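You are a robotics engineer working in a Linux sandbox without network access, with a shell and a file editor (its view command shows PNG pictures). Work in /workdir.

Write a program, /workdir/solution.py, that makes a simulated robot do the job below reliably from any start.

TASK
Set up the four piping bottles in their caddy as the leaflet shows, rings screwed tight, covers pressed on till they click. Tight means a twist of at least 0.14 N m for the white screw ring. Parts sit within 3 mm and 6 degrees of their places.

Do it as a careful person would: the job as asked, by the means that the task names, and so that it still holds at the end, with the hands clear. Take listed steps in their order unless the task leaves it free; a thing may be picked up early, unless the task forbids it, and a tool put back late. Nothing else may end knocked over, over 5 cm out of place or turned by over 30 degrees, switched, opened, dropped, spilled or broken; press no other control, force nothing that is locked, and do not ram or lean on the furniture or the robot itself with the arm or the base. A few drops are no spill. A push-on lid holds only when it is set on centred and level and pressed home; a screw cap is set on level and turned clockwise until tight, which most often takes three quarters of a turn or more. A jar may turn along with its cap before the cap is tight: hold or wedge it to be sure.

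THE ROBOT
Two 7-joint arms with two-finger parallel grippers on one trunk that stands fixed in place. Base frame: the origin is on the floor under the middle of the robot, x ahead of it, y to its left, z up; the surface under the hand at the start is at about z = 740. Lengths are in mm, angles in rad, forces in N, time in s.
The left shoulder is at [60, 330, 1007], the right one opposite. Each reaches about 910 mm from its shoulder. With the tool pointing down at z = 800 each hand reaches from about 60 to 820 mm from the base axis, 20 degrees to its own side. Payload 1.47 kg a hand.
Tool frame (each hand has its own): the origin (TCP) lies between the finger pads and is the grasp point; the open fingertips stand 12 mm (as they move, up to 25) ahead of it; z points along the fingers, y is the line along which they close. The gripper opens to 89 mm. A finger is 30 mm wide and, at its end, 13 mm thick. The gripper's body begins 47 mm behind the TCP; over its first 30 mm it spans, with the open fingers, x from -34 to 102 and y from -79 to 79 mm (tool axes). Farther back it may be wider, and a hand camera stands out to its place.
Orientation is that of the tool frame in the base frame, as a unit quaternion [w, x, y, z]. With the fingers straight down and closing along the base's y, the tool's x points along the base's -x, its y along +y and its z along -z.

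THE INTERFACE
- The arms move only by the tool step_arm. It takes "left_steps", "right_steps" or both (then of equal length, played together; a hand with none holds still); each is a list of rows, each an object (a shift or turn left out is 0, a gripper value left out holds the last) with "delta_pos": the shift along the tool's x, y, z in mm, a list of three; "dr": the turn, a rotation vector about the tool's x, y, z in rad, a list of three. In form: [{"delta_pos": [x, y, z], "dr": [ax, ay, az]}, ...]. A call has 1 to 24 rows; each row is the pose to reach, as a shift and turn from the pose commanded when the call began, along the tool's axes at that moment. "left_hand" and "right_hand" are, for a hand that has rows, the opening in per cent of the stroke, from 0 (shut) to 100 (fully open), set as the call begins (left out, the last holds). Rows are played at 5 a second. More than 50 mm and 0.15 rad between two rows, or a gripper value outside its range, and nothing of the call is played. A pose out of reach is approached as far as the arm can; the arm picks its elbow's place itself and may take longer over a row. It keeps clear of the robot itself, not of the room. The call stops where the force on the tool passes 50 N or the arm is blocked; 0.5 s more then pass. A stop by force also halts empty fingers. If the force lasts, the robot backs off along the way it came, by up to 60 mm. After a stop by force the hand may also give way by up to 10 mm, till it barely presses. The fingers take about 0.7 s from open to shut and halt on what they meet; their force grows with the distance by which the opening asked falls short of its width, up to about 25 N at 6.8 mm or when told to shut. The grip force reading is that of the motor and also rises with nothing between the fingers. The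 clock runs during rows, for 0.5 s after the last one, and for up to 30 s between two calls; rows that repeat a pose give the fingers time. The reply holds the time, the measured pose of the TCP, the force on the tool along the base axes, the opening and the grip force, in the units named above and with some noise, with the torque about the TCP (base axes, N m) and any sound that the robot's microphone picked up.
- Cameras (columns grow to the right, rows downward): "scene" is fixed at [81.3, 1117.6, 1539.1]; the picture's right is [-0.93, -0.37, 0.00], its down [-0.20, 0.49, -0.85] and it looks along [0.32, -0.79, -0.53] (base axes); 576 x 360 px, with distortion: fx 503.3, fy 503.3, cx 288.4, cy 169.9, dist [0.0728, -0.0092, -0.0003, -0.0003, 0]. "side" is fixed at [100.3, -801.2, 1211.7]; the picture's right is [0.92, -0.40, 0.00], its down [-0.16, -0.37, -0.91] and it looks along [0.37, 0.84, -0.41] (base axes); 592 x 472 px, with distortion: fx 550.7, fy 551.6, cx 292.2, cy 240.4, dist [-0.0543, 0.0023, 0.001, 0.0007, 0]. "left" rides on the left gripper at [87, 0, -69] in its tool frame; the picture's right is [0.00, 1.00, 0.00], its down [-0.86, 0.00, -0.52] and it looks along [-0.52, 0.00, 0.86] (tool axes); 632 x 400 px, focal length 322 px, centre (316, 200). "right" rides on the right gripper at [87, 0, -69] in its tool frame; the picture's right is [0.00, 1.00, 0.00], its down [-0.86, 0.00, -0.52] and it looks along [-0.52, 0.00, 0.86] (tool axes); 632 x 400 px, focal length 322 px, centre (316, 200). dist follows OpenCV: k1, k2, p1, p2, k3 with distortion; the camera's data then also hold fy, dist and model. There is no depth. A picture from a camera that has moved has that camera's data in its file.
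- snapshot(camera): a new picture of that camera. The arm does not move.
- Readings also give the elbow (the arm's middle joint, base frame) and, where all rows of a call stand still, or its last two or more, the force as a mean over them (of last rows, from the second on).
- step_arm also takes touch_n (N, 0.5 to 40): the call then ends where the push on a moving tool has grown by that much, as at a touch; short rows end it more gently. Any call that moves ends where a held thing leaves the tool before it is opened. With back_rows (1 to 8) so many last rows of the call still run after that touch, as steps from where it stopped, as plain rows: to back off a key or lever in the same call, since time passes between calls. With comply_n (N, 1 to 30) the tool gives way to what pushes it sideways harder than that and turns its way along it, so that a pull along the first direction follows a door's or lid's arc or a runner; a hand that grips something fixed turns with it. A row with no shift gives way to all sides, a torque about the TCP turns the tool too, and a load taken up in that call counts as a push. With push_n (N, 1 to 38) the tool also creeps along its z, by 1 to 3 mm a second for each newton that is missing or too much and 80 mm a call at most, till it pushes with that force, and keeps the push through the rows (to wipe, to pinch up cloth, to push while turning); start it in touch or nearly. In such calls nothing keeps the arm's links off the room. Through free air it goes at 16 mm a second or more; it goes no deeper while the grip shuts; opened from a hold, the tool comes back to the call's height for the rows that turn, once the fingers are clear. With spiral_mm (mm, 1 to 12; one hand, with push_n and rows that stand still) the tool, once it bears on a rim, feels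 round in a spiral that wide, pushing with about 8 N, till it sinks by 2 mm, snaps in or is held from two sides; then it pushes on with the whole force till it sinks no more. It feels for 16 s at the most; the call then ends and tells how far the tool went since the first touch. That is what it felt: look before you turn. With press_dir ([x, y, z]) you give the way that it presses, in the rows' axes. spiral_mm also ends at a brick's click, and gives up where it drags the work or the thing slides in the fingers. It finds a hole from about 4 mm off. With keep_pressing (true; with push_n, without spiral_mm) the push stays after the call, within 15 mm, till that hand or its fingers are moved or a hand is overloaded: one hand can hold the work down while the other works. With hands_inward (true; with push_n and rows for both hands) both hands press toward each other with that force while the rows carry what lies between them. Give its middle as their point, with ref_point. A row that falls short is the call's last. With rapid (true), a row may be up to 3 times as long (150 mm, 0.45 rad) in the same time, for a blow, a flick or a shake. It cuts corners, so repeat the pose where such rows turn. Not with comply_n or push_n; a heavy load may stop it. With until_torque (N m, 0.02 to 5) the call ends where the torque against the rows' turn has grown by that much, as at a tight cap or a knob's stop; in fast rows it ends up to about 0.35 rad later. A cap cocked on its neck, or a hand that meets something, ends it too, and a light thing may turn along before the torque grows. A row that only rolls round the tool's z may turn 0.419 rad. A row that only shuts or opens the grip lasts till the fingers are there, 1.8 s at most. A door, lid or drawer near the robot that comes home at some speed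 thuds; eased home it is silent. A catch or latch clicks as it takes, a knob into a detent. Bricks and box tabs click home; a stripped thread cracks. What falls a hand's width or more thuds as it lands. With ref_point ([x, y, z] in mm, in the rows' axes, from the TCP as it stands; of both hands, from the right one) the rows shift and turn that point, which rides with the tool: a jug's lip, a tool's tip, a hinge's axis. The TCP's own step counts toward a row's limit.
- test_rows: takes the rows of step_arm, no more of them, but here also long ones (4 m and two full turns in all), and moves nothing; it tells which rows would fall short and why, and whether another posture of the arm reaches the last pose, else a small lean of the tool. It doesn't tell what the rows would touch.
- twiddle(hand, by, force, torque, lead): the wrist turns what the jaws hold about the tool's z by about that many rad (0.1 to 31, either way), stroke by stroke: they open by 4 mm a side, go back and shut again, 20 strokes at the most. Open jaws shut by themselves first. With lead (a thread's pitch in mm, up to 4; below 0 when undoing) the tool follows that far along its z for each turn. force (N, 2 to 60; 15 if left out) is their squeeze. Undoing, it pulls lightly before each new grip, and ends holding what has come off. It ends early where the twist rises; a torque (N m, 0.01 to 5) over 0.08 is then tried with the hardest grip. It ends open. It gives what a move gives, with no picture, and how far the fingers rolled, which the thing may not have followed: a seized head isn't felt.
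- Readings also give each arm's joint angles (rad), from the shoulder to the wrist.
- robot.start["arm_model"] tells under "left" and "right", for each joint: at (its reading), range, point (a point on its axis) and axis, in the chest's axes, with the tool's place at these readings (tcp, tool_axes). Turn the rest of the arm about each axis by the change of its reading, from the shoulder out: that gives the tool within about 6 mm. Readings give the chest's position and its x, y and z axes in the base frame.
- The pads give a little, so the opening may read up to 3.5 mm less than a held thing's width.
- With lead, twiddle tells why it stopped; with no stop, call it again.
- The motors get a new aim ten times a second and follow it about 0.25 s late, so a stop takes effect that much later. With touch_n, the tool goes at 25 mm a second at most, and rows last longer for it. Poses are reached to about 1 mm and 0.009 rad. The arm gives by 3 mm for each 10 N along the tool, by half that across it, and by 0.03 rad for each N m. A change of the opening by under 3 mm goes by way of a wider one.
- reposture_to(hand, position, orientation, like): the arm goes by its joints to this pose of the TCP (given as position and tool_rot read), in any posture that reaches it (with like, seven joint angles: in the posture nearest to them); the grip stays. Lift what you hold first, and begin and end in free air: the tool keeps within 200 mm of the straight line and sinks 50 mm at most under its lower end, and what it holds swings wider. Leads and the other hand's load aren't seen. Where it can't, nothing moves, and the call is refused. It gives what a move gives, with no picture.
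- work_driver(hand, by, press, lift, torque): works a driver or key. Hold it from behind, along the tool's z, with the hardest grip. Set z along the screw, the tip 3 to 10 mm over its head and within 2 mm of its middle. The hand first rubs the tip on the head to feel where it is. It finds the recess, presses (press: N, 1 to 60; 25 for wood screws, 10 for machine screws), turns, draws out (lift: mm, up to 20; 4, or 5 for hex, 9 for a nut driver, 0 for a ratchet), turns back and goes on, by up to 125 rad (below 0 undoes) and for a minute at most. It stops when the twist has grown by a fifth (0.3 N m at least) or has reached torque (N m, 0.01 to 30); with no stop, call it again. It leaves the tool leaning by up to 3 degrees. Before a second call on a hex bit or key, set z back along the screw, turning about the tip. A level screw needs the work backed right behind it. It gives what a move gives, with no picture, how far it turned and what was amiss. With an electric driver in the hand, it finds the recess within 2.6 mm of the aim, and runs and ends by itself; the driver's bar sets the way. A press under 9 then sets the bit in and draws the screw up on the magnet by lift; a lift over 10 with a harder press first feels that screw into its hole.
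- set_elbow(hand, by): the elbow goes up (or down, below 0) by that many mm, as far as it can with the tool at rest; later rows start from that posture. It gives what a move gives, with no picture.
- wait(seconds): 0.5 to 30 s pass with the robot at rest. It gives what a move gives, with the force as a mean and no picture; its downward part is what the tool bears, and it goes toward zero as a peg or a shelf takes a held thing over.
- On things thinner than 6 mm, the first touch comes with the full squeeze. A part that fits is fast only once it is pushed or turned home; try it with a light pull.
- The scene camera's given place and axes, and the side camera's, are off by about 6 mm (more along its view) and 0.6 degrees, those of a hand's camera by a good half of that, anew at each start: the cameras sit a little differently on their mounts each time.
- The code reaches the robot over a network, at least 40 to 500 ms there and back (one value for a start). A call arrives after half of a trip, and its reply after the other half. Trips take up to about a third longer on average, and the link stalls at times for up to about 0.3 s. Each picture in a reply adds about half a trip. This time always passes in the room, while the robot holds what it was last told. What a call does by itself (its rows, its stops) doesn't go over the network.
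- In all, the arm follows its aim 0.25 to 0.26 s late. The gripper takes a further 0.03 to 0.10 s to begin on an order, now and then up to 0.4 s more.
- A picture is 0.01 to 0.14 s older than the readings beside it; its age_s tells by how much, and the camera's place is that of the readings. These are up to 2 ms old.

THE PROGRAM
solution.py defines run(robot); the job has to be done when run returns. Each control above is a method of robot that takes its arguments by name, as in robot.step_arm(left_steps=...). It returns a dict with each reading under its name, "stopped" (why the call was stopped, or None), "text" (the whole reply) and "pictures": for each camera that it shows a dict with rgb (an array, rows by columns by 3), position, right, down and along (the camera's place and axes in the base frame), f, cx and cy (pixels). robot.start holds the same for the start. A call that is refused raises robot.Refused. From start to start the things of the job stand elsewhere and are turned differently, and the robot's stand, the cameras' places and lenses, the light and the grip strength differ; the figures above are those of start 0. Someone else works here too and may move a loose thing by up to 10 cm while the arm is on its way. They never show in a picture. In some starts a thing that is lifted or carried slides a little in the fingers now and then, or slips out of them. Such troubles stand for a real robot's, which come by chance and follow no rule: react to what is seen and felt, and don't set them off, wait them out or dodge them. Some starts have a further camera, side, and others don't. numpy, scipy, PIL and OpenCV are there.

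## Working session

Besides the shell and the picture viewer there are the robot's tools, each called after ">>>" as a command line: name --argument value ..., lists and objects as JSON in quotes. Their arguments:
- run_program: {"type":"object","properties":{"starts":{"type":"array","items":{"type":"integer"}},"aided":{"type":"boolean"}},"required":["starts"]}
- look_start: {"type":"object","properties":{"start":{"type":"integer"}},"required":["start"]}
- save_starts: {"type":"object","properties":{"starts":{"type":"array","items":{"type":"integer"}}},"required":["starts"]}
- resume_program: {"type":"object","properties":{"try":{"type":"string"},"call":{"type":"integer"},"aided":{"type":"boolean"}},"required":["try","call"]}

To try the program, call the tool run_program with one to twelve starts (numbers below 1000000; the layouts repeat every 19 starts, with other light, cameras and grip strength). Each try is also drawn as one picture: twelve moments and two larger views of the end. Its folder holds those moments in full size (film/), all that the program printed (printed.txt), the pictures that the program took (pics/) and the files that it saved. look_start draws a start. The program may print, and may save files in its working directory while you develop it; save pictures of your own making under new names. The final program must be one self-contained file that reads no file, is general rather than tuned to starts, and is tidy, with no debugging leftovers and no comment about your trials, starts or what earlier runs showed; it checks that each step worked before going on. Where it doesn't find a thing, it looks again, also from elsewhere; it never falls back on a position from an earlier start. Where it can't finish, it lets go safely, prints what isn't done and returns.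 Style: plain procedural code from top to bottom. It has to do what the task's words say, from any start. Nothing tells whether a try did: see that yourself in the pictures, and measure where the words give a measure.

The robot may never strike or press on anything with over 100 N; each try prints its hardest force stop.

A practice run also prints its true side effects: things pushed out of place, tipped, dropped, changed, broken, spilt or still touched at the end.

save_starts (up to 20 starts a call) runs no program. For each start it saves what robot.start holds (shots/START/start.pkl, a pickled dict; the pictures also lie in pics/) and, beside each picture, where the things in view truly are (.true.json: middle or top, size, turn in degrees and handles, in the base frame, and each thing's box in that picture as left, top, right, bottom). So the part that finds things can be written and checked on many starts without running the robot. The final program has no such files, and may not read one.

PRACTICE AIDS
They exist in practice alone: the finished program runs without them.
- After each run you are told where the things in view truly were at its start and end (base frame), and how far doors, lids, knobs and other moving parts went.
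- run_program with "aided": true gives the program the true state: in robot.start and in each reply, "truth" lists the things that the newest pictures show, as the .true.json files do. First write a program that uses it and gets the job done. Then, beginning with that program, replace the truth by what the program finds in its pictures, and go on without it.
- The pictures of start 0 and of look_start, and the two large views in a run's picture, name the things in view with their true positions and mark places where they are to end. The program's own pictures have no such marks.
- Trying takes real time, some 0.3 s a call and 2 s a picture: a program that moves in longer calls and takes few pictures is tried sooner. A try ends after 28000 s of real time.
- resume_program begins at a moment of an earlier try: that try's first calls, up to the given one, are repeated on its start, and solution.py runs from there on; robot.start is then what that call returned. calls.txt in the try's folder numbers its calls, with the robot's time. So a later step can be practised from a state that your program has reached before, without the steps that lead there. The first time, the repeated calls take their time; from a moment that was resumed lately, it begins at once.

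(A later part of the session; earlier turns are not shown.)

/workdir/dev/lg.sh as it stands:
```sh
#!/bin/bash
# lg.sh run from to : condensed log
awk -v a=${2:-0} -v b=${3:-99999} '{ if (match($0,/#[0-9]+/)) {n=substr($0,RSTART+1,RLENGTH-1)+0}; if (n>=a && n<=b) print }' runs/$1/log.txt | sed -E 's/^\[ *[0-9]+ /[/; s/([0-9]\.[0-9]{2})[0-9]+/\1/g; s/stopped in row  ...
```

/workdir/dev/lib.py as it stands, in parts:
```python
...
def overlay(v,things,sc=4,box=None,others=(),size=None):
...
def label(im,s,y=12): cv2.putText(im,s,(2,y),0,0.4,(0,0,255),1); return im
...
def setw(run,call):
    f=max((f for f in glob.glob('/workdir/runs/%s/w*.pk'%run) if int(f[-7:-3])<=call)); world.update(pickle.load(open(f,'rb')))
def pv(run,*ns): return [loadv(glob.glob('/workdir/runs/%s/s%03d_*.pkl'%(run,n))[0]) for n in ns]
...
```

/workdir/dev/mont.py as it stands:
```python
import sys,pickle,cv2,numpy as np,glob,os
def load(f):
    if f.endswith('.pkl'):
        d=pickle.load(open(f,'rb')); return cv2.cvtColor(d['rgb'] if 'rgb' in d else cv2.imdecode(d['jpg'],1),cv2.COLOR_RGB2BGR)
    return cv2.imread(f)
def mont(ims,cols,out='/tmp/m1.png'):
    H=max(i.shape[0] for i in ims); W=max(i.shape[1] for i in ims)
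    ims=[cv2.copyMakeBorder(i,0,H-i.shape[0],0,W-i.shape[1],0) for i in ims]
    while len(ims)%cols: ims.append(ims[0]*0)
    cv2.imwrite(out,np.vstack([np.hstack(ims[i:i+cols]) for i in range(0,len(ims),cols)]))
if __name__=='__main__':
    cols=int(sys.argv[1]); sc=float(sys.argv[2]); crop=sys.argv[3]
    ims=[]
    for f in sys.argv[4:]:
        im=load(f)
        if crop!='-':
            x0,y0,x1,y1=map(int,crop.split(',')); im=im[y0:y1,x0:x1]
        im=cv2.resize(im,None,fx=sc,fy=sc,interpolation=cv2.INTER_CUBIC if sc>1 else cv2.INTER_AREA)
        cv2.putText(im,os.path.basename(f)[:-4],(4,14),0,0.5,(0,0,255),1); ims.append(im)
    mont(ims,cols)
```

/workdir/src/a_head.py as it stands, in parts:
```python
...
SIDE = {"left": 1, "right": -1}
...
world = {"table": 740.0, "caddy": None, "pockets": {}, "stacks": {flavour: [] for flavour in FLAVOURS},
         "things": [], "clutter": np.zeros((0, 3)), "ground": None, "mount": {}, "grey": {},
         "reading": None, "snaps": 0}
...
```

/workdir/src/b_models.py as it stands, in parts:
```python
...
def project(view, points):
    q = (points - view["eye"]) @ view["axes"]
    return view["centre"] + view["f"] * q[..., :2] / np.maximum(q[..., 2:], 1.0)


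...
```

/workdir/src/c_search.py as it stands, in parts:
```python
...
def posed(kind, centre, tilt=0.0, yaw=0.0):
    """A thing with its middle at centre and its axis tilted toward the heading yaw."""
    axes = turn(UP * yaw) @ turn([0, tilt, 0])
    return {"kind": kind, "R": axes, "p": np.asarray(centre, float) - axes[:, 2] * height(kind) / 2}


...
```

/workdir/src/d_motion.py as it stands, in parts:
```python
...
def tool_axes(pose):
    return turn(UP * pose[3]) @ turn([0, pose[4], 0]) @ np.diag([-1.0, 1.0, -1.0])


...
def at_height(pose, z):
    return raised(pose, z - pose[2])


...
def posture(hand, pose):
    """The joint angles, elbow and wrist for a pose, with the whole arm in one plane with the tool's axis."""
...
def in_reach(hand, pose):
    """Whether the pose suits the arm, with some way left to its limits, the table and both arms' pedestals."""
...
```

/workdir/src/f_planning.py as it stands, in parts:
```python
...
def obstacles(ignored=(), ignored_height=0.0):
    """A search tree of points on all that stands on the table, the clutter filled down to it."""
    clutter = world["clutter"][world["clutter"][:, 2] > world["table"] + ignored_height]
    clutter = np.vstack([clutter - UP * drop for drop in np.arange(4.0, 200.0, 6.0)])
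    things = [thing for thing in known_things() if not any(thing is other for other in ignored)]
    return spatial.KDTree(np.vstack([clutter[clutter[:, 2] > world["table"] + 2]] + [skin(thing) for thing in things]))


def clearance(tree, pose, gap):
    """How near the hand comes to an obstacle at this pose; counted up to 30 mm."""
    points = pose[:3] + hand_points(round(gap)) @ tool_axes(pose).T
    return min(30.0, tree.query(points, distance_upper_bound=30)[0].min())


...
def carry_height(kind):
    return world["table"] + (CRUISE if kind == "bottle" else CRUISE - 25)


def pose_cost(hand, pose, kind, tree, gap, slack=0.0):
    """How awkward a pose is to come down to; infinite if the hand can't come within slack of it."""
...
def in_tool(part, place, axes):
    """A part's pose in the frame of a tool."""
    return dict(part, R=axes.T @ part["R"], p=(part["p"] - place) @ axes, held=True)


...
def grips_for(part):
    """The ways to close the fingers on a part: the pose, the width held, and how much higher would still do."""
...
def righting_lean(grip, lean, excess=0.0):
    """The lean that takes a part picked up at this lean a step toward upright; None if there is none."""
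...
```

```bash
cd /workdir; W=230 dev/lg.sh 023_start85 104 230; echo; W=230 dev/lg.sh 023_start76 60 410
```

```text
[#104 p41] seated bottle [0.8 0.6 0.1] 0.56
[#104 p41] ===== bottle chocolate real 359 cpu 63
[#112 p44] round [520.9 181.7 799.1] [bUch0.62(521,182,798), bUra0.67(565,290,798), nU0.49(535,93,755)]
[#112 p44] plan (left, array([521.2, 181.7, 825. , 120.3, 0. ]), 68.0, 44.0, False, room 30.0)
[#116 p44] lower left left -0.2 None [0.5, -0.5, 0.3]
[#117 p45] hover bUch0.62(521,182,798) shift [-0.2 0.6 -0.3] match 0.71
[#119 p45] lower left left -0.2 None [0.2, 0.1, 0.2]
[#123 p45] closed 44.0 27.9 [ 0.3 0.1 -0.7] [-0.1, -0.7, -0.1]
[#128 p45] DROP bottle [447. 113. 983.7]
[#135 p48] round [447. 113. 740.] [nU0.48(535,94,755)]
[#135 p48] ===== bottle chocolate real 430 cpu 74
[#141 p51] round [561.9 179. 760.8] [bUra0.67(565,290,798), nU0.51(534,93,755), bLch0.55(561,179,762)]
[#141 p51] plan (left, array([573.3, 185.5, 776.4, 28.8, 0. ]), 68.0, 44.0, False, room 9.1)
[#146 p51] lower left left -0.1 None [-0.8, 0.1, 0.1]
[#147 p52] hover bLch0.55(561,179,762) shift [ 0.4 -0.5 0.4] match 0.59
[#151 p52] lower left left 1.1 None [-0.2, 0.1, -0.3]
[#152 p52] lower left left -0.6 None [0.4, -0.4, -0.1]
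[#155 p52] closed 43.9 28.0 [ 0.4 0.2 -0.6] [0.2, -0.7, 0.5]
[#158 p53] grip 0.51 [71.7 -0.1 13.3] was [72. 0. 12.9] axis [-100. 0. 1.1] was [-100. -0.1 1.6]
[#158 p53] put down [460.5 285.1 780.5 43.5 0.2] [ 0.1 0.1 0. 2.5 -0. 0.5 -2.3]
[#161 p53] lower left left 0.3 None [-0.7, -0.6, -2.4]
[#162 p53] lower left left 7.7 TOUCH [0.4, 0.9, -2.7]
[#162 p53] down [0.17, 0.15, -0.05, 2.49, 0.02, 0.48, -2.29]
[#165 p53] ===== bottle chocolate real 516 cpu 84
[#173 p56] round [448.7 273.8 797.2] [bUra0.67(565,289,798), bLch0.51(449,274,761)]
[#173 p56] plan (left, array([459.4, 283.7, 776. , 43.3, 0. ]), 68.0, 44.0, False, room 26.8)
[#178 p56] lower left left 0.8 None [0.4, -0.4, 0.7]
[#179 p57] hover bLch0.51(449,274,761) shift [-0.1 -0.4 0.1] match 0.57
[#181 p57] lower left left 0.2 None [0.3, 0.0, 0.8]
[#182 p57] lower left left 0.2 None [-0.7, 0.3, -0.3]
[#184 p57] closed 44.1 27.8 [ 0.1 -0.3 -0.3] [-0.3, 0.2, -0.3]
[#187 p58] grip 0.55 [71.2 0.1 13.9] was [71.4 0. 13.7] axis [-100. 0.1 0.8] was [-100. -0. 1.3]
[#187 p58] put down [460.2 284.6 780.6 43.5 -0. ] [ 0.1 0.1 0. 2.5 -0. 0.5 -2.3]
[#190 p58] lower left left -1.0 None [0.4, 0.4, -1.1]
[#191 p58] lower left left 7.4 TOUCH [0.0, 0.0, -0.7]
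[#191 p58] down [0.08, 0.15, 0.02, 2.49, -0.01, 0.49, -2.26]
[#194 p58] ===== bottle chocolate real 594 cpu 97
[#207 p61] round [449.9 274.8 797.2] [bUra0.66(565,290,798), bLch0.52(449,275,762)]
[#207 p61] plan (left, array([459.5, 284.4, 776.6, 43.1, 0. ]), 68.0, 44.0, False, room 26.8)
[#212 p61] lower left left -0.2 None [0.6, 0.2, -0.1]
[#213 p62] hover bLch0.52(449,275,762) shift [ 1.2 -0.1 0.1] match 0.58
[#217 p62] lower left left -0.9 None [1.1, 0.7, -0.2]
[#218 p62] lower left left 0.8 None [0.1, -0.4, -1.1]
[#221 p62] closed 43.9 27.8 [-0.1 -0.1 0.2] [-0.7, -0.7, -0.3]
[#224 p63] grip 0.57 [71.6 0.1 15.7] was [71.3 -0.4 13.9] axis [-100. -0.3 -0.3] was [-100. 0.7 1.6]
[#224 p63] put down [460.4 285. 781.6 43.5 0.1] [ 0.1 0.1 0. 2.5 -0. 0.5 -2.3]
[#227 p63] lower left left 1.6 None [-0.5, 0.0, -1.7]
[#228 p63] lower left left 7.4 TOUCH [0.7, -0.7, -0.4]
[#228 p63] down [0.09, 0.15, 0.01, 2.49, -0.00, 0.49, -2.26]

[#81 p34] stock [404.1 110.6 739.8] 88.76 [bUpi0.60(349,327,799), bUch0.62(417,433,799), bUra0.64(642,140,799), bUto0.64(638,-55,799), cUra0.70(593,-378,756), cUch0.76(665,-188,757), cUpi0.71(509,-153,761), cUto0.39(561,-550,758),
[#81 p34] slot 1 MB 358
[#81 p34] ===== bottle pistachio real 398 cpu 122
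[#87 p37] round [349.5 326.8 798.9] [bUpi0.58(350,327,798), bUch0.67(418,434,798)]
[#87 p37] plan (left, array([350. , 324.4, 824.7, 94.2, -8.6]), 68.0, 44.0, False, room 6.3)
[#91 p37] lower left left -0.4 None [0.5, 0.6, -0.1]
[#92 p38] hover bUpi0.58(350,327,798) shift [-0.1 0.3 -0.4] match 0.70
[#100 p38] lower left left 0.6 None [-0.1, 0.0, -1.2]
[#102 p38] closed 44.5 21.9 [-0.4 0.2 -0.4] [-1.0, -0.2, 0.3]
[#107 p38] DROP bottle [385.5 259. 984.8]
[#114 p41] round [385.5 259. 740. ] [bLpi0.60(376,385,762)]
[#114 p41] ===== bottle pistachio real 495 cpu 134
[#120 p44] round [376.3 384.7 761.8] [bUch0.64(418,434,798), bLpi0.55(376,385,761)]
[#120 p44] plan None
[#120 p44] drag (left, array([380. , 381.7, 808.4, 1. , 0. ]), array([ 38.9, -38.9, 0. ]))
[#125 p44] lower left left 0.3 None [-0.1, 0.5, 0.2]
[#126 p44] lower left left 8.0 TOUCH [0.4, -0.1, -0.1]
[#128 p44] ===== bottle pistachio real 540 cpu 140
[#136 p47] round [415.4 346.3 761.2] [bUch0.63(424,433,798), bLpi0.58(397,363,761)]
[#136 p47] plan (left, array([395.9, 376.8, 776.3, 94.9, 0. ]), 68.0, 44.0, False, room 3.0)
[#141 p47] lower left left -0.1 None [1.1, 0.5, 0.3]
[#142 p48] hover bLpi0.58(397,363,761) shift [ 0.2 -1.1 0.1] match 0.62
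[#146 p48] lower left left 0.9 None [0.7, -0.2, 0.4]
[#147 p48] lower left left -1.2 None [0.2, -1.0, -1.1]
[#151 p48] closed 43.9 21.7 [ 0.2 -0.4 -0.1] [0.9, -0.7, 0.1]
[#154 p49] grip 0.55 [71.5 -0.4 16.3] was [71. -0.2 15. ] axis [-100. 0.5 -2.1] was [-100. 0.4 -0.3]
[#154 p49] put down [585.4 259.8 782.7 42.7 0. ] [ 0.1 0.5 0. 2. -0. 0.7 -2.3]
[#157 p49] lower left left -0.6 None [0.2, -0.1, -1.3]
[#158 p49] lower left left 6.4 TOUCH [-0.2, 0.6, -1.9]
[#158 p49] down [0.11, 0.47, 0.02, 1.99, -0.01, 0.66, -2.25]
[#161 p49] ===== bottle pistachio real 632 cpu 157
[#169 p52] round [576.2 250. 797.2] [bUra0.62(643,139,798), bLpi0.51(578,250,761)]
[#169 p52] plan (left, array([593. , 263.9, 774.2, 222.6, -25.8]), 68.0, 44.0, False, room 30.0)
[#174 p52] lower left left -0.0 None [0.4, 0.3, -0.5]
[#175 p53] hover bLpi0.51(578,250,761) shift [-0.6 -0.2 -0. ] match 0.58
[#177 p53] lower left left -0.3 None [-0.1, 0.3, -0.2]
[#178 p53] lower left left 0.2 None [0.2, 0.3, 0.2]
[#180 p53] closed 43.9 21.9 [-0.7 -0.4 -0.2] [-0.2, -0.1, -0.5]
[#183 p54] grip 0.57 [-64.2 0.2 44.4] was [-64.3 0.1 44.6] axis [ 90.4 -0.3 -42.8] was [ 90.7 -0.1 -42.1]
[#183 p54] put down [559.8 233. 821.1 39.5 64.7] [-0.5 1.3 0.8 0.9 -0. 1.9 -2.2]
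[#186 p54] lower left left 1.5 None [0.4, 0.1, -1.2]
[#187 p54] lower left left 9.3 TOUCH [0.1, -0.5, -0.9]
[#187 p54] down [-0.52, 1.37, 0.99, 0.94, -0.13, 1.92, -2.16]
[#190 p54] ===== bottle pistachio real 734 cpu 175
[#201 p57] round [550.3 225.3 797.2] [bUra0.59(643,139,798), bUpi0.63(551,225,798)]
[#201 p57] plan (left, array([550.9, 225.5, 824.8, 39.8, 0. ]), 68.0, 44.0, False, room 30.0)
[#205 p57] lower left left 0.5 None [-0.6, 0.1, 0.4]
[#206 p58] hover bUpi0.63(551,225,798) shift [ 0.1 0.2 -0.4] match 0.63
[#208 p58] lower left left 0.2 None [0.1, 0.5, -0.9]
[#211 p58] closed 44.2 21.9 [-0.3 -0.1 0.6] [0.0, 0.6, 0.3]
[#213 p58] FAKE CADDY SHIFT [-78.7 -8.2 0. ]
[#215 p59] seat caddy [ 0.1 -0.2 -0. ] 0.21
[#227 p64] seat caddy [-0.5 -0.4 -0. ] 0.79
[#228 p64] lower left left -0.5 None [0.6, -0.1, -2.8]
[#229 p65] grip 0.51 [-0.8 -0.3 85. ] was [-0.1 -0.4 85. ] axis [ -0.1 0.6 -100. ] was [ -0.3 0.8 -100. ]
[#229 p65] seat caddy [-0.4 0.6 0. ] 0.77
[#235 p65] lower left left 5.5 TOUCH [0.2, 0.4, -0.5]
[#238 p66] seated bottle [ 0.3 -0.2 0. ] 0.53
[#238 p66] ===== bottle raspberry real 859 cpu 191
[#246 p69] round [642.9 139.4 798.3] [bUra0.63(643,140,797)]
[#246 p69] plan (left, array([642.5, 140. , 824.3, 66.8, 0. ]), 68.0, 44.0, False, room 30.0)
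[#250 p69] lower left left 0.9 None [0.2, 0.4, 0.0]
[#251 p70] hover bUra0.63(643,140,797) shift [-0.2 0.4 -0.3] match 0.64
[#253 p70] lower left left -0.4 None [-0.3, 0.2, 0.6]
[#258 p70] closed 43.9 21.9 [ 0.2 -0.2 0. ] [-0.8, -0.3, 0.2]
[#262 p71] seat caddy [ 0.4 -0.1 -0. ] 0.80
[#263 p71] lower left left 0.3 None [0.5, -0.2, -1.9]
[#264 p72] grip 0.49 [-0.1 0.2 84.3] was [ 0.1 0.3 84.3] axis [ -0. -0.8 -100. ] was [ -0.1 -0.6 -100. ]
[#264 p72] seat caddy [-0.1 -0.3 -0.1] 0.83
[#267 p72] lower left left 5.3 TOUCH [0.0, 1.9, -0.3]
[#270 p73] seated bottle [0.7 0.2 0. ] 0.66
[#270 p73] ===== bottle chocolate real 938 cpu 201
[#278 p76] round [423.6 433. 798.3] [bUch0.60(425,433,798)]
[#278 p76] plan (left, array([424.8, 432.8, 824.8, 74.9, 0. ]), 68.0, 44.0, False, room 25.0)
[#282 p76] lower left left 0.1 None [-0.7, -0.7, 0.1]
[#283 p77] hover bUch0.60(425,433,798) shift [-0.1 0.4 -0.4] match 0.71
[#285 p77] lower left left 0.5 None [0.5, 0.8, -0.1]
[#287 p77] closed 44.1 22.1 [ 0.3 0.2 -0.3] [-0.6, -0.1, 0.7]
[#297 p80] round [402.3 71.8 740. ] [rU0.58(487,-19,748), nU0.51(325,-17,755)]
[#297 p80] ===== bottle chocolate real 1029 cpu 224
[#334 p97] swing right [ 518.4 -254.3 985. -7.8 0. ] off [-0.1 0.7 0.4] [ 0.3 -0. -0.3 0. -0. -0. 0. ] None
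[#347 p104] survey [bUto0.63(638,-55,799), cUra0.69(592,-378,757), cUch0.75(665,-188,756), cUpi0.70(509,-153,761), rU0.64(362,-95,749), rU0.63(569,-77,750), rU0.65(448,-377,750), nU0.50(438,-309,760), nU0.52(567,21,756), nU0.28(37
[#354 p107] round [583.2 182.4 761.8] [bLch0.56(583,183,761)]
[#354 p107] plan (left, array([595.7, 175.3, 776. , 149.3, 0. ]), 68.0, 44.0, False, room 30.0)
[#359 p107] lower left left -0.8 None [0.1, 0.3, -0.7]
[#360 p108] hover bLch0.56(583,183,761) shift [-0.6 0.9 -0.4] match 0.57
[#362 p108] lower left left 0.3 None [1.1, 0.2, 0.9]
[#363 p108] lower left left 0.2 None [-0.5, 0.1, -1.0]
[#366 p108] closed 44.1 22.0 [0.3 0. 0.3] [-1.6, 0.4, 2.6]
[#369 p109] grip 0.47 [-71.5 0.3 15.3] was [-71.7 -0.3 15.3] axis [100. -0.8 1.4] was [100. 0.4 0.5]
[#369 p109] put down [468. 387.5 782.5 61.1 -0.3] [-0.1 0.2 -0. 2.5 -0. 0.5 -2.2]
[#372 p109] lower left left 0.6 None [-0.2, 0.0, -2.3]
[#373 p109] lower left left 5.7 TOUCH [-0.2, 1.4, -0.6]
[#373 p109] down [-0.10, 0.17, -0.03, 2.47, 0.00, 0.49, -2.21]
[#376 p109] ===== bottle chocolate real 1588 cpu 374
[#384 p112] round [473.7 401. 797.2] [bLch0.49(474,400,761)]
[#384 p112] plan (left, array([466.7, 387.8, 775.6, 61.6, 0. ]), 68.0, 44.0, False, room 30.0)
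[#389 p112] lower left left -0.6 None [0.2, 0.8, -0.5]
[#390 p113] hover bLch0.49(474,400,761) shift [ 0.3 0.4 -0.5] match 0.62
[#392 p113] lower left left 0.2 None [-0.1, -0.1, -0.4]
[#393 p113] lower left left 0.3 None [0.1, 0.1, 0.1]
[#395 p113] closed 44.0 21.7 [ 0.1 -0.3 0.3] [0.9, -0.6, -0.7]
[#398 p114] grip 0.42 [-72.1 -0.1 17.5] was [-71.6 0.1 15. ] axis [100. -0.2 -2.1] was [100. -0.2 1. ]
[#398 p114] put down [467.5 387. 783.3 61.1 -0.1] [-0.1 0.2 -0. 2.5 -0. 0.5 -2.2]
[#401 p114] lower left left -0.3 None [-0.1, -0.2, -1.3]
[#402 p114] lower left left 4.5 TOUCH [0.1, -0.4, -0.6]
[#402 p114] down [-0.13, 0.18, 0.0, 2.46, -0.01, 0.50, -2.20]
[#405 p114] ===== bottle chocolate real 1714 cpu 399
```

```bash
cd /workdir; cat > /tmp/a.py <<'E'
exec(open('/workdir/dev/lib.py').read())
def why(part, hands=SIDE):
    tree=obstacles([part]); kind=part['kind']
    for hand in hands:
        for pose,width,slack in grips_for(part):
            grip=in_tool(part,pose[:3],tool_axes(pose)); r=righting_lean(grip,pose[4])
            if r is None: continue
            j,e,w=posture(hand,pose); over=at_height(pose,carry_height(kind))
            print(hand,pose*[1,1,1,57.3,57.3],'right %.2f'%r,'reach',in_reach(hand,pose),in_reach(hand,over),j,posture(hand,over)[0][3:],'room %.1f'%clearance(tree,pose,width+14),'arm %.0f'%tree.query(np.linspace(w,e,6))[0].min(),'cost %.0f'%pose_cost(hand,pose,kind,tree,width+14,slack))
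setw('023_start76',376); print(len(world['clutter']))
for c,yaw in (((583,183,761),-31),((474,400,761),241)):
    p=dict(posed('bottle',c,np.pi/2,np.radians(yaw)),flavour='chocolate',score=.6)
    world['things']=[t for t in world['things'] if not (t['kind']=='bottle' and t['flavour']=='chocolate')]+[p]
    why(p); print()
setw('023_start85',194)
p=dict(posed('bottle',(449,274,761),np.pi/2,np.radians(43)),flavour='chocolate',score=.6)
world['things']=[t for t in world['things'] if not (t['kind']=='bottle' and t['flavour']=='chocolate')]+[p]
why(p)
E
python3 /tmp/a.py; for r in 77 94 84; do echo == $r; grep -n -E 'DROP|FAKE|drag|=====' runs/023_start$r/log.txt | cut -c1-70 | awk '{printf "%s | ", $0}' | sed -E 's/real [0-9]+ cpu [0-9]+//g; s/[0-9]+:\[ *[0-9]+ //g; s/=====//g; s/ +/ /g'; echo; done
```

```text
25632
left [600.85 172.27 774.51 149.01 -25.79] right 1.12 reach True False [ 0.4   0.93 -0.13  1.19 -0.    1.46 -0.24] [ 0.68 -0.    2.03 -0.28] room 30.0 arm 230 cost inf
right [600.85 172.27 774.51 149.01 -25.79] right 1.12 reach False False [0.54 1.41 0.42 0.4  0.   1.53 1.19] [0.4 0.  1.8 1.3] room 30.0 arm 182 cost inf

left [463.9  381.79 774.51  61.   -25.79] right 1.12 reach True True [ 1.3   0.45 -1.21  2.66 -0.    0.15 -1.91] [ 2.47 -0.    0.83 -2.13] room 1.3 arm 100 cost 121
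right [463.9  381.79 774.51  61.   -25.79] right 1.12 reach False False [1.05 1.33 0.01 0.65 0.   0.72 3.13] [0.4  0.   1.15 3.13] room 1.3 arm 104 cost inf

left [464.23 288.2  774.51 223.02 -25.79] right 1.12 reach True True [-0.71  0.47  0.7   2.17 -0.    0.95  0.73] [ 1.93 -0.    1.48  0.89] room 5.7 arm 201 cost 61
right [464.23 288.2  774.51 223.02 -25.79] right 1.12 reach False False [0.94 1.37 0.1  0.4  0.   1.82 0.23] [0.4  0.   2.08 0.26] room 5.7 arm 162 cost inf
== 77
#76 p34] bottle pistachio | #108 p41] bottle raspberry | #148 p48] bottle chocolate | #183 p55] bottle toffee | #226 p64] nozzle pistachio | #249 p68] DROP nozzle [551.8 -21.9 960.2] | #256 p71] nozzle pistachio | #288 p78] nozzle raspberry | #317 p85] nozzle chocolate | #350 p90] nozzle chocolate | #380 p97] nozzle toffee | #440 p125] drag None | #440 p125] nozzle toffee | #444 p127] drag None | #444 p127] nozzle toffee | #448 p129] drag None | #448 p129] nozzle toffee | #543 p171] drag None | #543 p171] nozzle toffee | #640 p216] drag None | #640 p216] nozzle toffee | #739 p262] drag None | #739 p262] nozzle toffee | #843 p310] drag None | #843 p310] nozzle toffee | #940 p355] drag None | #940 p355] nozzle toffee | #1031 p397] drag None | #1031 p397] end | 
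== 94
#72 p34] bottle pistachio | #106 p41] bottle raspberry | #136 p48] bottle chocolate | #157 p52] FAKE CADDY SHIFT [-44.3 19.3 0. ] | #181 p60] bottle toffee | #222 p69] nozzle pistachio | #246 p73] DROP nozzle [442.7 126.9 960.8] | #253 p76] nozzle pistachio | #292 p83] nozzle raspberry | #330 p88] nozzle raspberry | #363 p95] nozzle chocolate | #370 p98] drag ('right', array([ 486.1, -101.4, 786.3, 5 | #378 p98] nozzle chocolate | #416 p106] nozzle chocolate | #449 p113] nozzle toffee | #456 p116] drag ('right', array([ 484.4, -103.8, 786.5, | #464 p116] nozzle toffee | #478 p122] drag ('right', array([ 483.6, -105.2, 786.5, | #486 p122] nozzle toffee | #500 p128] drag ('right', array([ 483.7, -105.2, 787. , | #508 p128] nozzle toffee | #598 p165] nozzle toffee | #703 p208] nozzle toffee | #789 p247] drag ('right', array([ 483.3, -105.4, 786.7, | #797 p247] nozzle toffee | #897 p292] drag ('right', array([ 483.6, -105.4, 786.4, | #905 p292] nozzle toffee | #998 p334] drag ('right', array([ 482.7, -106.7, 786.8, | #1006 p334] nozzle toffee | #1106 p379] drag ('right', array([ 482.9, -107. , 786.4, | #1114 p379] end | 
== 84
#72 p34] bottle toffee | #104 p41] bottle chocolate | #143 p48] bottle raspberry | #177 p55] bottle pistachio | #206 p62] nozzle toffee | #230 p66] DROP nozzle [471.1 95.9 960. ] | #237 p69] nozzle toffee | #265 p76] nozzle chocolate | #294 p83] nozzle raspberry | #301 p86] drag ('right', array([ 376.8, -161.3, 786.3, 1. | #309 p86] nozzle raspberry | #340 p93] nozzle raspberry | #347 p96] drag ('right', array([ 380.6, -153.1, 786.1, 1 | #355 p96] nozzle raspberry | #403 p107] nozzle raspberry | #442 p114] nozzle pistachio | #479 p128] nozzle pistachio | #493 p132] nozzle pistachio | #507 p136] nozzle pistachio | #545 p154] drag ('right', array([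 358.9, -771.9, 785.4, | #550 p154] nozzle pistachio | #558 p157] drag ('right', array([ 354.4, -773.8, 783.6, | #563 p157] nozzle pistachio | #571 p160] drag ('right', array([ 353.6, -774.2, 782. , | #576 p160] nozzle pistachio | #608 p175] drag ('right', array([ 534.9, -789.8, 790.9, | #616 p175] nozzle pistachio | #630 p181] drag ('right', array([ 528. , -774.6, 785.6, | #635 p181] nozzle pistachio | #643 p184] drag ('right', array([ 535. , -791.5, 789.8, | #651 p184] end | 
```

```bash
cd /workdir; W=250 dev/lg.sh 023_start94 360 500; echo; W=250 dev/lg.sh 023_start77 380 450
```

```text
[#360 p94] lower right left 4.2 TOUCH [0.3, -0.1, 0.1]
[#363 p95] seated nozzle [-0.1 0. -2.6] 0.65
[#363 p95] ===== nozzle chocolate real 1080 cpu 160
[#370 p98] round [ 485.2 -106.5 747.5] [rU0.64(592,-104,749), cUra0.66(534,-114,756), rU0.67(447,-116,748), nL0.54(485,-106,748)]
[#370 p98] plan None
[#370 p98] drag (right, array([ 486.1, -101.4, 786.3, 5.2, 0. ]), array([14.2, 53.1, 0. ]))
[#375 p98] lower right left 0.0 None [-0.2, 0.1, 0.9]
[#376 p98] lower right left 6.9 TOUCH [0.3, 0.0, 0.3]
[#378 p98] ===== nozzle chocolate real 1130 cpu 167
[#386 p101] round [499. -53.1 747.6] [rU0.65(592,-104,749), cUra0.68(534,-114,756), rU0.64(447,-116,749), nL0.54(483,-109,748)]
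[#392 p104] round [ 346.2 -213.6 749. ] [cUch0.69(226,-186,756), nL0.44(347,-216,749)]
[#392 p104] plan (right, array([ 346.5, -212.5, 768.2, 274.6, -6.9]), 43.5, 19.5, False, room 11.6)
[#397 p104] lower right left -0.7 None [-0.2, -0.7, 0.2]
[#398 p105] hover nL0.44(347,-216,749) shift [-0.9 3.6 -0.1] match 0.56
[#400 p105] lower right left -0.5 None [0.1, 0.0, 0.6]
[#401 p105] lower right left 3.0 TOUCH [0.5, -0.4, 0.2]
[#403 p105] closed 18.5 27.9 [0.4 0.1 0.2] [-0.2, 0.9, 0.5]
[#406 p106] grip 0.55 [-17.8 0.3 18.3] was [-17. 0. 19.4] axis [99.6 -0.5 8.8] was [100. -0. -1.5]
[#406 p106] put down [ 366. -331.7 772.7 -21.9 67. ] [-0.5 0.8 0.4 1.8 0. 1.7 -2.8]
[#412 p106] lower right left -0.2 None [0.5, 0.0, 1.0]
[#413 p106] lower right left 10.6 TOUCH [0.4, -0.3, 1.0]
[#413 p106] down [-0.89, 1.02, 0.82, 1.79, -0.24, 1.74, -2.54]
[#416 p106] ===== nozzle chocolate real 1303 cpu 195
[#425 p109] round [ 349.6 -325.4 755.9] [nU0.48(358,-328,759)]
[#425 p109] plan (right, array([ 358. , -328.5, 773.3, 300. , 0. ]), 43.5, 19.5, False, room 30.0)
[#430 p109] lower right left 1.1 None [0.7, -0.2, 0.6]
[#431 p110] hover nU0.48(358,-328,759) shift [-0.1 -0.4 0. ] match 0.50
[#433 p110] lower right left -0.4 None [1.1, -0.5, -0.3]
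[#436 p110] closed 18.8 28.0 [0.3 0.4 0.5] [-0.1, 0.3, 0.3]
[#440 p111] seat bottle [ 1.9 -0.8 -0. ] 0.55
[#441 p111] lower right left 0.7 None [0.6, 0.0, -0.2]
[#442 p112] grip 0.52 [-0.4 -0.7 30.2] was [-0.3 -0.1 30.5] axis [ -3.7 0.4 -99.9] was [ 0.6 0.6 -100. ]
[#442 p112] seat bottle [-0.1 -0.1 -0. ] 0.52
[#446 p112] lower right left 4.2 TOUCH [0.1, 0.6, -0.2]
[#449 p113] seated nozzle [-0. -0.3 -1.5] 0.65
[#449 p113] ===== nozzle toffee real 1423 cpu 208
[#456 p116] round [ 483.1 -108.8 748. ] [rU0.63(592,-104,749), cUra0.66(534,-114,756), nL0.54(483,-109,748), rU0.67(447,-116,749)]
[#456 p116] plan None
[#456 p116] drag (right, array([ 484.4, -103.8, 786.5, 5.2, 0. ]), array([14.2, 53.1, 0. ]))
[#461 p116] lower right left -0.1 None [0.6, -0.3, -0.3]
[#462 p116] lower right left 7.0 TOUCH [-1.2, -0.2, -1.0]
[#464 p116] ===== nozzle toffee real 1472 cpu 214
[#472 p119] round [497.4 -55.5 747.8] [rU0.64(592,-104,749), cUra0.67(535,-114,756), rU0.65(447,-116,749), nL0.54(483,-110,748)]
[#478 p122] round [ 482.7 -110.4 747.7] [rU0.65(592,-104,749), cUra0.67(534,-114,756), rU0.67(446,-116,749), nL0.54(482,-110,748)]
[#478 p122] plan None
[#478 p122] drag (right, array([ 483.6, -105.2, 786.5, 5.2, 0. ]), array([14.2, 53.1, 0. ]))
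[#483 p122] lower right left 0.7 None [0.1, 0.3, 0.0]
[#484 p122] lower right left 7.3 TOUCH [-0.3, 0.0, -0.3]
[#486 p122] ===== nozzle toffee real 1553 cpu 226
[#494 p125] round [496.5 -56.9 747.9] [rU0.65(591,-104,750), cUra0.67(534,-114,757), rU0.65(447,-116,749), nL0.54(482,-110,748)]
[#500 p128] round [ 482.4 -110.3 748.2] [rU0.64(592,-104,749), cUra0.66(534,-114,756), rU0.67(447,-116,749), nL0.54(482,-110,748)]
[#500 p128] plan None
[#500 p128] drag (right, array([ 483.7, -105.2, 787. , 5.2, 0. ]), array([14.2, 53.1, 0. ]))

[#380 p97] seated nozzle [-0. -0. -1.] 0.55
[#380 p97] ===== nozzle toffee real 1042 cpu 164
[#385 p99] round [827.4 143.3 753.1] [nL0.27(817,116,748)]
[#423 p116] swing right [ 518.4 -254.3 985. -7.8 0. ] off [0.2 0.4 0.3] [ 0.4 -0. -0.4 0. -0. -0. 0. ] None
[#436 p123] survey [cUpi0.69(715,-462,757), cUra0.65(789,-416,758), rU0.67(749,-354,750), rU0.65(376,-138,749), rU0.58(431,-53,749), cUto0.73(565,-68,756), cUch0.75(624,-74,756), rU0.70(470,-493,750), nU0.25(417,-242,758), nU0.31(829,202,755), nU0.30
[#440 p125] round [779.6 -82.4 747.7] [nL0.27(787,-106,749), nL0.48(778,-82,748)]
[#440 p125] plan None
[#440 p125] drag None
[#440 p125] ===== nozzle toffee real 1474 cpu 286
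[#444 p127] round [777.8 -81.9 748.4] [nL0.30(787,-102,749), nL0.45(777,-81,750)]
[#444 p127] plan None
[#444 p127] drag None
[#444 p127] ===== nozzle toffee real 1500 cpu 291
[#448 p129] round [776.6 -81.2 750.2] [nL0.43(775,-81,752)]
[#448 p129] plan None
[#448 p129] drag None
[#448 p129] ===== nozzle toffee real 1525 cpu 296
```

```bash
cd /workdir; W=200 dev/lg.sh 023_start84 294 550 | grep -v 'lower.*None'; awk '{n=substr($1,2)+0} n>=442 && n<=510' runs/023_start84/moves.txt | grep -E 'thud|held|out of reach|stopped' | cut -c1-260
```

```text
[#294 p83] seated nozzle [-0.3 0.6 -0.1] 0.59
[#294 p83] ===== nozzle raspberry real 864 cpu 132
[#301 p86] round [ 381.6 -162.5 747.3] [cUra0.78(411,-279,761), nL0.60(382,-163,748)]
[#301 p86] plan None
[#301 p86] drag (right, array([ 376.8, -161.3, 786.3, 1.6, 0. ]), array([-53.1, 14.2, 0. ]))
[#307 p86] lower right left 7.8 TOUCH [0.2, 0.4, 0.2]
[#309 p86] ===== nozzle raspberry real 915 cpu 138
[#317 p89] round [ 328.5 -148.4 747.7] [nU0.29(367,-193,756), nL0.48(385,-154,748)]
[#323 p92] round [ 599.6 -456.1 747.9] [cUch0.76(539,-430,755), rU0.69(702,-396,749), rU0.76(558,-353,753), nU0.26(596,-504,752), nL0.53(600,-456,748)]
[#323 p92] plan (right, array([ 604.2, -454.1, 769.6, 206.9, -13.8]), 27.5, 19.5, False, room 4.1)
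[#329 p93] hover nL0.53(600,-456,748) shift [-0.7 -0.1 0. ] match 0.49
[#331 p93] lower right left 0.6 TOUCH [0.4, 1.3, 0.6]
[#333 p93] lower right left 1.5 TOUCH [-0.1, -0.6, 1.3]
[#335 p93] lower right left 3.1 TOUCH [0.5, 0.0, 0.7]
[#338 p93] closed 20.4 22.8 [-0.1 0.1 0.2] [1.0, -0.6, -0.3]
[#340 p93] ===== nozzle raspberry real 998 cpu 149
[#347 p96] round [ 385. -153.8 747.5] [cUra0.77(411,-279,760), rU0.60(503,-98,749), nL0.41(386,-153,747)]
[#347 p96] plan None
[#347 p96] drag (right, array([ 380.6, -153.1, 786.1, 1.6, 0. ]), array([-55., 0., 0.]))
[#353 p96] lower right left 7.7 TOUCH [-1.2, 0.8, 1.2]
[#355 p96] ===== nozzle raspberry real 1049 cpu 154
[#363 p99] round [ 330.6 -153.1 747.2] [nU0.26(367,-193,756), nL0.57(366,-164,748)]
[#369 p102] round [ 599.6 -456.4 747.9] [rU0.68(702,-396,750), rU0.76(558,-353,753), cLch0.57(507,-438,751), nL0.33(586,-502,747), nL0.29(492,-489,746)]
[#375 p105] round [ 366.2 -163.7 748.4] [cUra0.77(411,-279,760), nL0.56(366,-163,748)]
[#375 p105] plan (left, array([ 368. , -168.4, 770.5, 107.7, -13.8]), 43.5, 19.5, False, room 6.5)
[#382 p106] hover nL0.56(366,-163,748) shift [ 0.1 -0.6 0. ] match 0.59
[#386 p106] lower left left 2.3 TOUCH [1.0, 0.1, 0.0]
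[#390 p106] closed 18.9 22.6 [0.1 0.1 0.1] [-2.1, -0.2, 0.9]
[#393 p107] grip 0.53 [-18.8 0.1 22.5] was [-16. 0.1 21.9] axis [99.8 -2.4 -5.4] was [99.9 -0.5 -4.8]
[#393 p107] put down [537.1 64.4 773.9 49.2 67. ] [-0.5 1.4 1. 1.3 -0. 1.4 -2. ]
[#400 p107] lower left left 8.1 TOUCH [0.7, -0.3, 0.4]
[#400 p107] down [-0.52, 1.45, 1.10, 1.34, -0.11, 1.37, -1.95]
[#403 p107] ===== nozzle raspberry real 1294 cpu 196
[#414 p110] round [525.4 49.3 755.9] [cUto0.74(572,-27,756), nU0.50(531,59,755)]
[#414 p110] plan (right, array([531.1, 58.7, 769.3, 300. , 0. ]), 43.5, 19.5, False, room 26.3)
[#421 p111] hover nU0.50(531,59,755) shift [ 0.2 -0.9 -0. ] match 0.54
[#429 p111] closed 18.7 22.7 [0.3 0.1 0.3] [0.2, -0.1, 0.2]
[#433 p112] seat bottle [ 1.1 -2.7 -0. ] 0.44
[#435 p113] grip 0.56 [-0.8 -0.9 31.5] was [-0.1 -0. 30.3] axis [ 3. 0.1 -100. ] was [ 0.4 0.2 -100. ]
[#435 p113] seat bottle [-0.1 -0.3 -0. ] 0.51
[#439 p113] lower right left 3.9 TOUCH [-0.9, 0.6, 0.4]
[#442 p114] seated nozzle [ 0.1 0.3 -2.7] 0.61
[#442 p114] ===== nozzle pistachio real 1433 cpu 217
[#447 p116] round [ 812.9 -102.9 754.6] [nU0.32(774,-25,756), nU0.26(750,-132,756), nL0.32(724,-32,748), nL0.28(729,-176,748)]
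[#453 p119] round [ 585.7 -501.9 747. ] [cLch0.60(506,-438,751), nL0.30(491,-488,746), nL0.32(588,-502,747)]
[#457 p121] round [774.4 -24.8 756. ] [nU0.32(713,26,756), nL0.26(682,-14,748), nL0.25(761,-51,745)]
[#465 p124] round [679.4 64.1 748. ] []
[#473 p127] round [ 490.8 -488.5 745.7] [cLch0.59(507,-438,752), nL0.37(491,-487,747), nL0.29(585,-501,748)]
[#473 p127] plan (right, array([ 492.5, -486.5, 766.2, 181.5, 0. ]), 27.5, 19.5, True, room 0.3)
[#479 p128] hover nL0.40(491,-487,747) shift [ 0.8 -0.2 -0. ] match 0.23
[#479 p128] ===== nozzle pistachio real 1650 cpu 268
[#487 p131] round [ 490.9 -486.6 747.2] [cLch0.61(507,-438,752), nL0.34(491,-488,747), nL0.29(582,-501,748), nL0.29(480,-506,744), nL0.28(382,-502,746)]
[#487 p131] plan (right, array([ 492.4, -488.3, 766.4, 177.2, 0. ]), 27.5, 19.5, True, room 0.4)
[#493 p132] hover nL0.40(491,-488,747) shift [ 1.2 1. -0. ] match 0.24
[#493 p132] ===== nozzle pistachio real 1728 cpu 287
[#501 p135] round [ 490.8 -488.3 747.5] [cLch0.60(507,-438,751), nL0.35(491,-487,747), nL0.29(481,-507,742), nL0.30(381,-503,745), nL0.32(585,-501,748)]
[#501 p135] plan (right, array([ 492.7, -487.3, 766. , 182.2, 0. ]), 27.5, 19.5, True, room 0.8)
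[#507 p136] hover nL0.40(491,-487,747) shift [ 0. -0.3 -0. ] match 0.18
[#507 p136] ===== nozzle pistachio real 1824 cpu 306
[#515 p139] round [ 585.2 -501.2 748.4] [cLch0.61(506,-438,751), nL0.31(491,-488,747), nL0.33(586,-501,748)]
[#521 p142] round [ 381.4 -502.5 745.3] [nL0.33(386,-503,745), nL0.26(492,-487,750)]
[#527 p145] round [ 729.1 -176.3 747.7] [nU0.26(622,-197,757)]
[#533 p148] round [ 468.3 -599.6 750.4] [nL0.33(386,-503,745), nL0.25(475,-598,750), nL0.28(411,-659,748)]
[#539 p151] round [ 376.2 -691.3 745.9] [nL0.30(470,-682,746), nL0.30(379,-703,748), nL0.28(392,-682,749), nL0.34(375,-784,747)]
[#545 p154] round [ 375.1 -784.1 747.5] [nL0.28(374,-693,747), nL0.35(359,-777,747), nL0.26(411,-696,751)]
[#545 p154] plan None
[#545 p154] drag (right, array([ 358.9, -771.9, 785.4, 3.7, 0. ]), array([ 0., 55., 0.]))
[#550 p154] lower right left 6.4 TOUCH [0.3, 0.6, 0.2]
[#550 p154] ===== nozzle pistachio real 2032 cpu 365
```

```bash
cd /workdir; cat dev/mont.py | head -20; cat > /tmp/a.py <<'E'
exec(open('/workdir/dev/lib.py').read())
ims=[]
for run,call,ns,c in (('023_start94',378,(96,97,98),(485,-106,748)),('023_start84',309,(84,85,86),(382,-163,748)),('023_start84',340,(90,92,93),(600,-456,748)),('023_start84',479,(125,126,128),(480,-490,748))):
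    setw(run,call)
    for v in pv(run,*ns):
        p=project(v,np.array(c,float)); box=(int(p[0])-90,int(p[1])-90,180,180)
        ims.append(label(overlay(v,[],box=box,size=330),run[-2:]+' '+v['file'][-14:-4]))
cv2.imwrite('/tmp/m1.png',np.vstack([np.hstack(ims[i:i+3]) for i in range(0,12,3)]))
E
python3 /tmp/a.py; grep -E 'plan|round' runs/021_start94/log.txt | grep -E '48[0-9]\.?[0-9]?,? +-1[01][0-9]' | cut -c1-200
```

```text
import sys,pickle,cv2,numpy as np,glob,os
def load(f):
    if f.endswith('.pkl'):
        d=pickle.load(open(f,'rb')); return cv2.cvtColor(d['rgb'] if 'rgb' in d else cv2.imdecode(d['jpg'],1),cv2.COLOR_RGB2BGR)
    return cv2.imread(f)
def mont(ims,cols,out='/tmp/m1.png'):
    H=max(i.shape[0] for i in ims); W=max(i.shape[1] for i in ims)
    ims=[cv2.copyMakeBorder(i,0,H-i.shape[0],0,W-i.shape[1],0) for i in ims]
    while len(ims)%cols: ims.append(ims[0]*0)
    cv2.imwrite(out,np.vstack([np.hstack(ims[i:i+cols]) for i in range(0,len(ims),cols)]))
if __name__=='__main__':
    cols=int(sys.argv[1]); sc=float(sys.argv[2]); crop=sys.argv[3]
    ims=[]
    for f in sys.argv[4:]:
        im=load(f)
        if crop!='-':
            x0,y0,x1,y1=map(int,crop.split(',')); im=im[y0:y1,x0:x1]
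        im=cv2.resize(im,None,fx=sc,fy=sc,interpolation=cv2.INTER_CUBIC if sc>1 else cv2.INTER_AREA)
        cv2.putText(im,os.path.basename(f)[:-4],(4,14),0,0.5,(0,0,255),1); ims.append(im)
    mont(ims,cols)
```

View /tmp/m1.png

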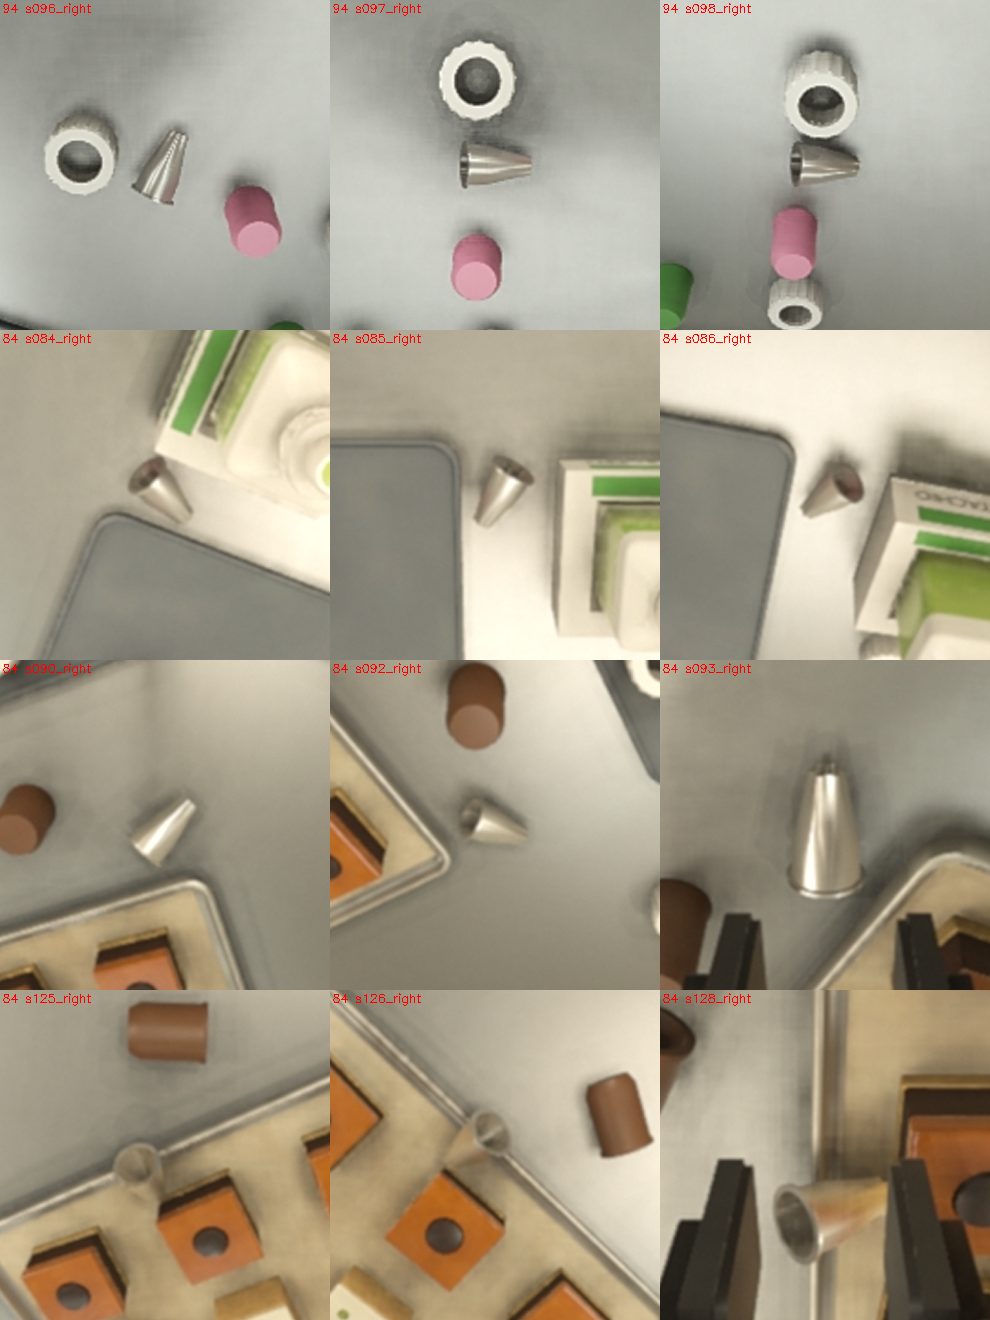

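```bash
cd /workdir; awk '{n=substr($1,2)+0} n>=329 && n<=342' runs/023_start84/moves.txt | cut -c1-260; grep -h -B3 'held thing left' runs/02[0-3]_*/moves.txt | grep -E 'held thing left' | cut -c1-230 | head -20; grep -c . runs/021_start84/log.txt;  grep -A12 -E 'plan .*\[ ?60[0-9]\.[0-9]?,? +-45' runs/021_start84/log.txt | cut -c1-170 | head -30
```

```text
#330 p93 [  767] step_arm right [ 603.8 -454.5  814.9] F [0.6, -0.4, -0.1] gap 27.6 {} []
#331 p93 [  771] step_arm right [ 603.2 -453.8  770.2] F [0.4, 1.3, 0.6] gap 27.6 {'touch_n': 3.0, 'right_hand': 30.933633295838018} ['stopped in row 17 (right hand): the force on the tool changed by as mu']
#332 p93 [  773] step_arm right [ 603.2 -453.7  773.8] F [0.2, 0.1, -0.1] gap 27.6 {} []
#333 p93 [  774] step_arm right [ 603.7 -453.3  771.1] F [-0.1, -0.6, 1.3] gap 33.6 {'touch_n': 3.0, 'right_hand': 37.68278965129359} ['stopped in row 3 (right hand): the force on the tool changed by as muc']
#334 p93 [  776] step_arm right [ 603.2 -453.5  773.9] F [0.2, 0.5, 0.1] gap 33.6 {} []
#335 p93 [  777] step_arm right [ 604.4 -453.8  772.7] F [0.5, 0.0, 0.7] gap 39.4 {'touch_n': 3.0, 'right_hand': 44.43194600674915} ['stopped in row 3 (right hand): the force on the tool changed by as muc']
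#336 p93 [  778] step_arm right [ 602.6 -454.   774.5] F [0.1, 0.6, 0.6] gap 39.4 {} []
#337 p93 [  780] step_arm right [ 603.2 -454.6  774.6] F [0.1, 0.2, -0.1] gap 39.4 {} []
#338 p93 [  782] step_arm right [ 603.4 -454.1  774.6] F [1.0, -0.6, -0.3] gap 20.4 {'right_hand': 0.0} []
#339 p93 [  784] step_arm right [ 603.5 -454.2  799.9] F [0.4, 0.4, -0.8] gap 20.4 {} []
#340 p93 [  787] step_arm right [ 603.2 -454.   952.6] F [-0.3, -0.6, 0.3] gap 0.0 {} ['heard: thud', 'stopped in row 10 (right hand): the held thing left the tool; the comm']
#341 p93 [  790] step_arm right [ 603.2 -454.   951.6] F [-0.8, 0.5, -0.9] gap 89.2 {'right_hand': 100.0} []
#342 p93 [  792] reposture_to right [ 375.3 -134.7  939.2] F [0.1, 1.0, -0.1] gap 89.2 {'hand': 'right', 'position': [376.64003849177294, -135.17977748513266, 940.0], 'orientation': [0.0, 0.5431754010151475, 0.8396192492624461, 0.0], 'like': [0.551574379052156
#290 p77 [  630] reposture_to left [402.3  71.8 984.7] F [0.6, -0.5, -0.2] gap 0.1 {'hand': 'left', 'position': [402.6546600347204, 72.88396734181656, 985.0], 'orientation': [0.00017739419082127346, -0.7004189428957424, 0.71373191
#164 p52 [  358] step_arm right [ 508.5 -115.8  938.1] F [-1.0, -0.5, 1.5] gap 0.0 {} ['stopped in row 9 (right hand): the held thing left the tool; the comma']
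#340 p93 [  787] step_arm right [ 603.2 -454.   952.6] F [-0.3, -0.6, 0.3] gap 0.0 {} ['heard: thud', 'stopped in row 10 (right hand): the held thing left the tool; the comm']
253
[ 825 #363 p116] plan ('right', array([ 604.1, -453.4,  770.1,  207. ,  -13.8]), 27.5, 19.5, False, 'room 4.7')
[ 842 #367 p116] lower right left 0.4 None [0.4, -1.2, -0.1]
[ 842 #368 p117] hover nL0.51(599,-456,748) shift [-0.  -0.4  0. ] match 0.4566962946021216
[ 848 #370 p117] lower right left -0.4 None [0.0, 0.9, 0.9]
[ 850 #371 p117] lower right left 4.9 stopped in row 3 (right hand): the force on the to [0.5, 1.7, 0.4]
[ 853 #373 p117] closed 21.9 23.1 [ 0.1 -0.6  0.5] [-0.4, -0.7, 1.7]
[ 858 #376 p118] grip 0.52 [-16.    0.3  24.1] was [-15.6   0.   23.3] axis [100.   -1.3  -2.2] was [99.8 -0.1 -6.5]
[ 858 #377 p118] put down [ 528.6 -254.4  772.2 -168.4   67. ] False
[ 874 #380 p118] lower right left 9.5 stopped in row 13 (right hand): the force on the t [0.3, -0.5, 2.2]
[ 876 #382 p118] put down [ 533.3 -264.1  772.2 -139.7   67. ] right hand would fall short: row 3, 4, 5 (row 3: joint 5, 6 at its end (1 is at the shoulder); short by 6.0
[ 876 #383 p118] put down [ 532.6 -288.2  772.2 -142.6   67. ] right hand would fall short: row 3, 4, 5, 6 (row 3: joint 5, 6 at its end (1 is at the shoulder); short by 
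[ 876 #384 p118] put down [ 278.4 -128.2  772.2 -171.5   67. ] right hand would fall short: row 3, 4, 5, 6, 7, 8, 9, 10 (row 3: joint 5, 6 at its end (1 is at the shoulde
[ 876 #385 p118] put down [ 528.4 -278.3  772.2 -171.2   67. ] right hand would fall short: row 3, 4, 5, 6, 10 (row 3: joint 5, 6 at its end (1 is at the shoulder); short
```

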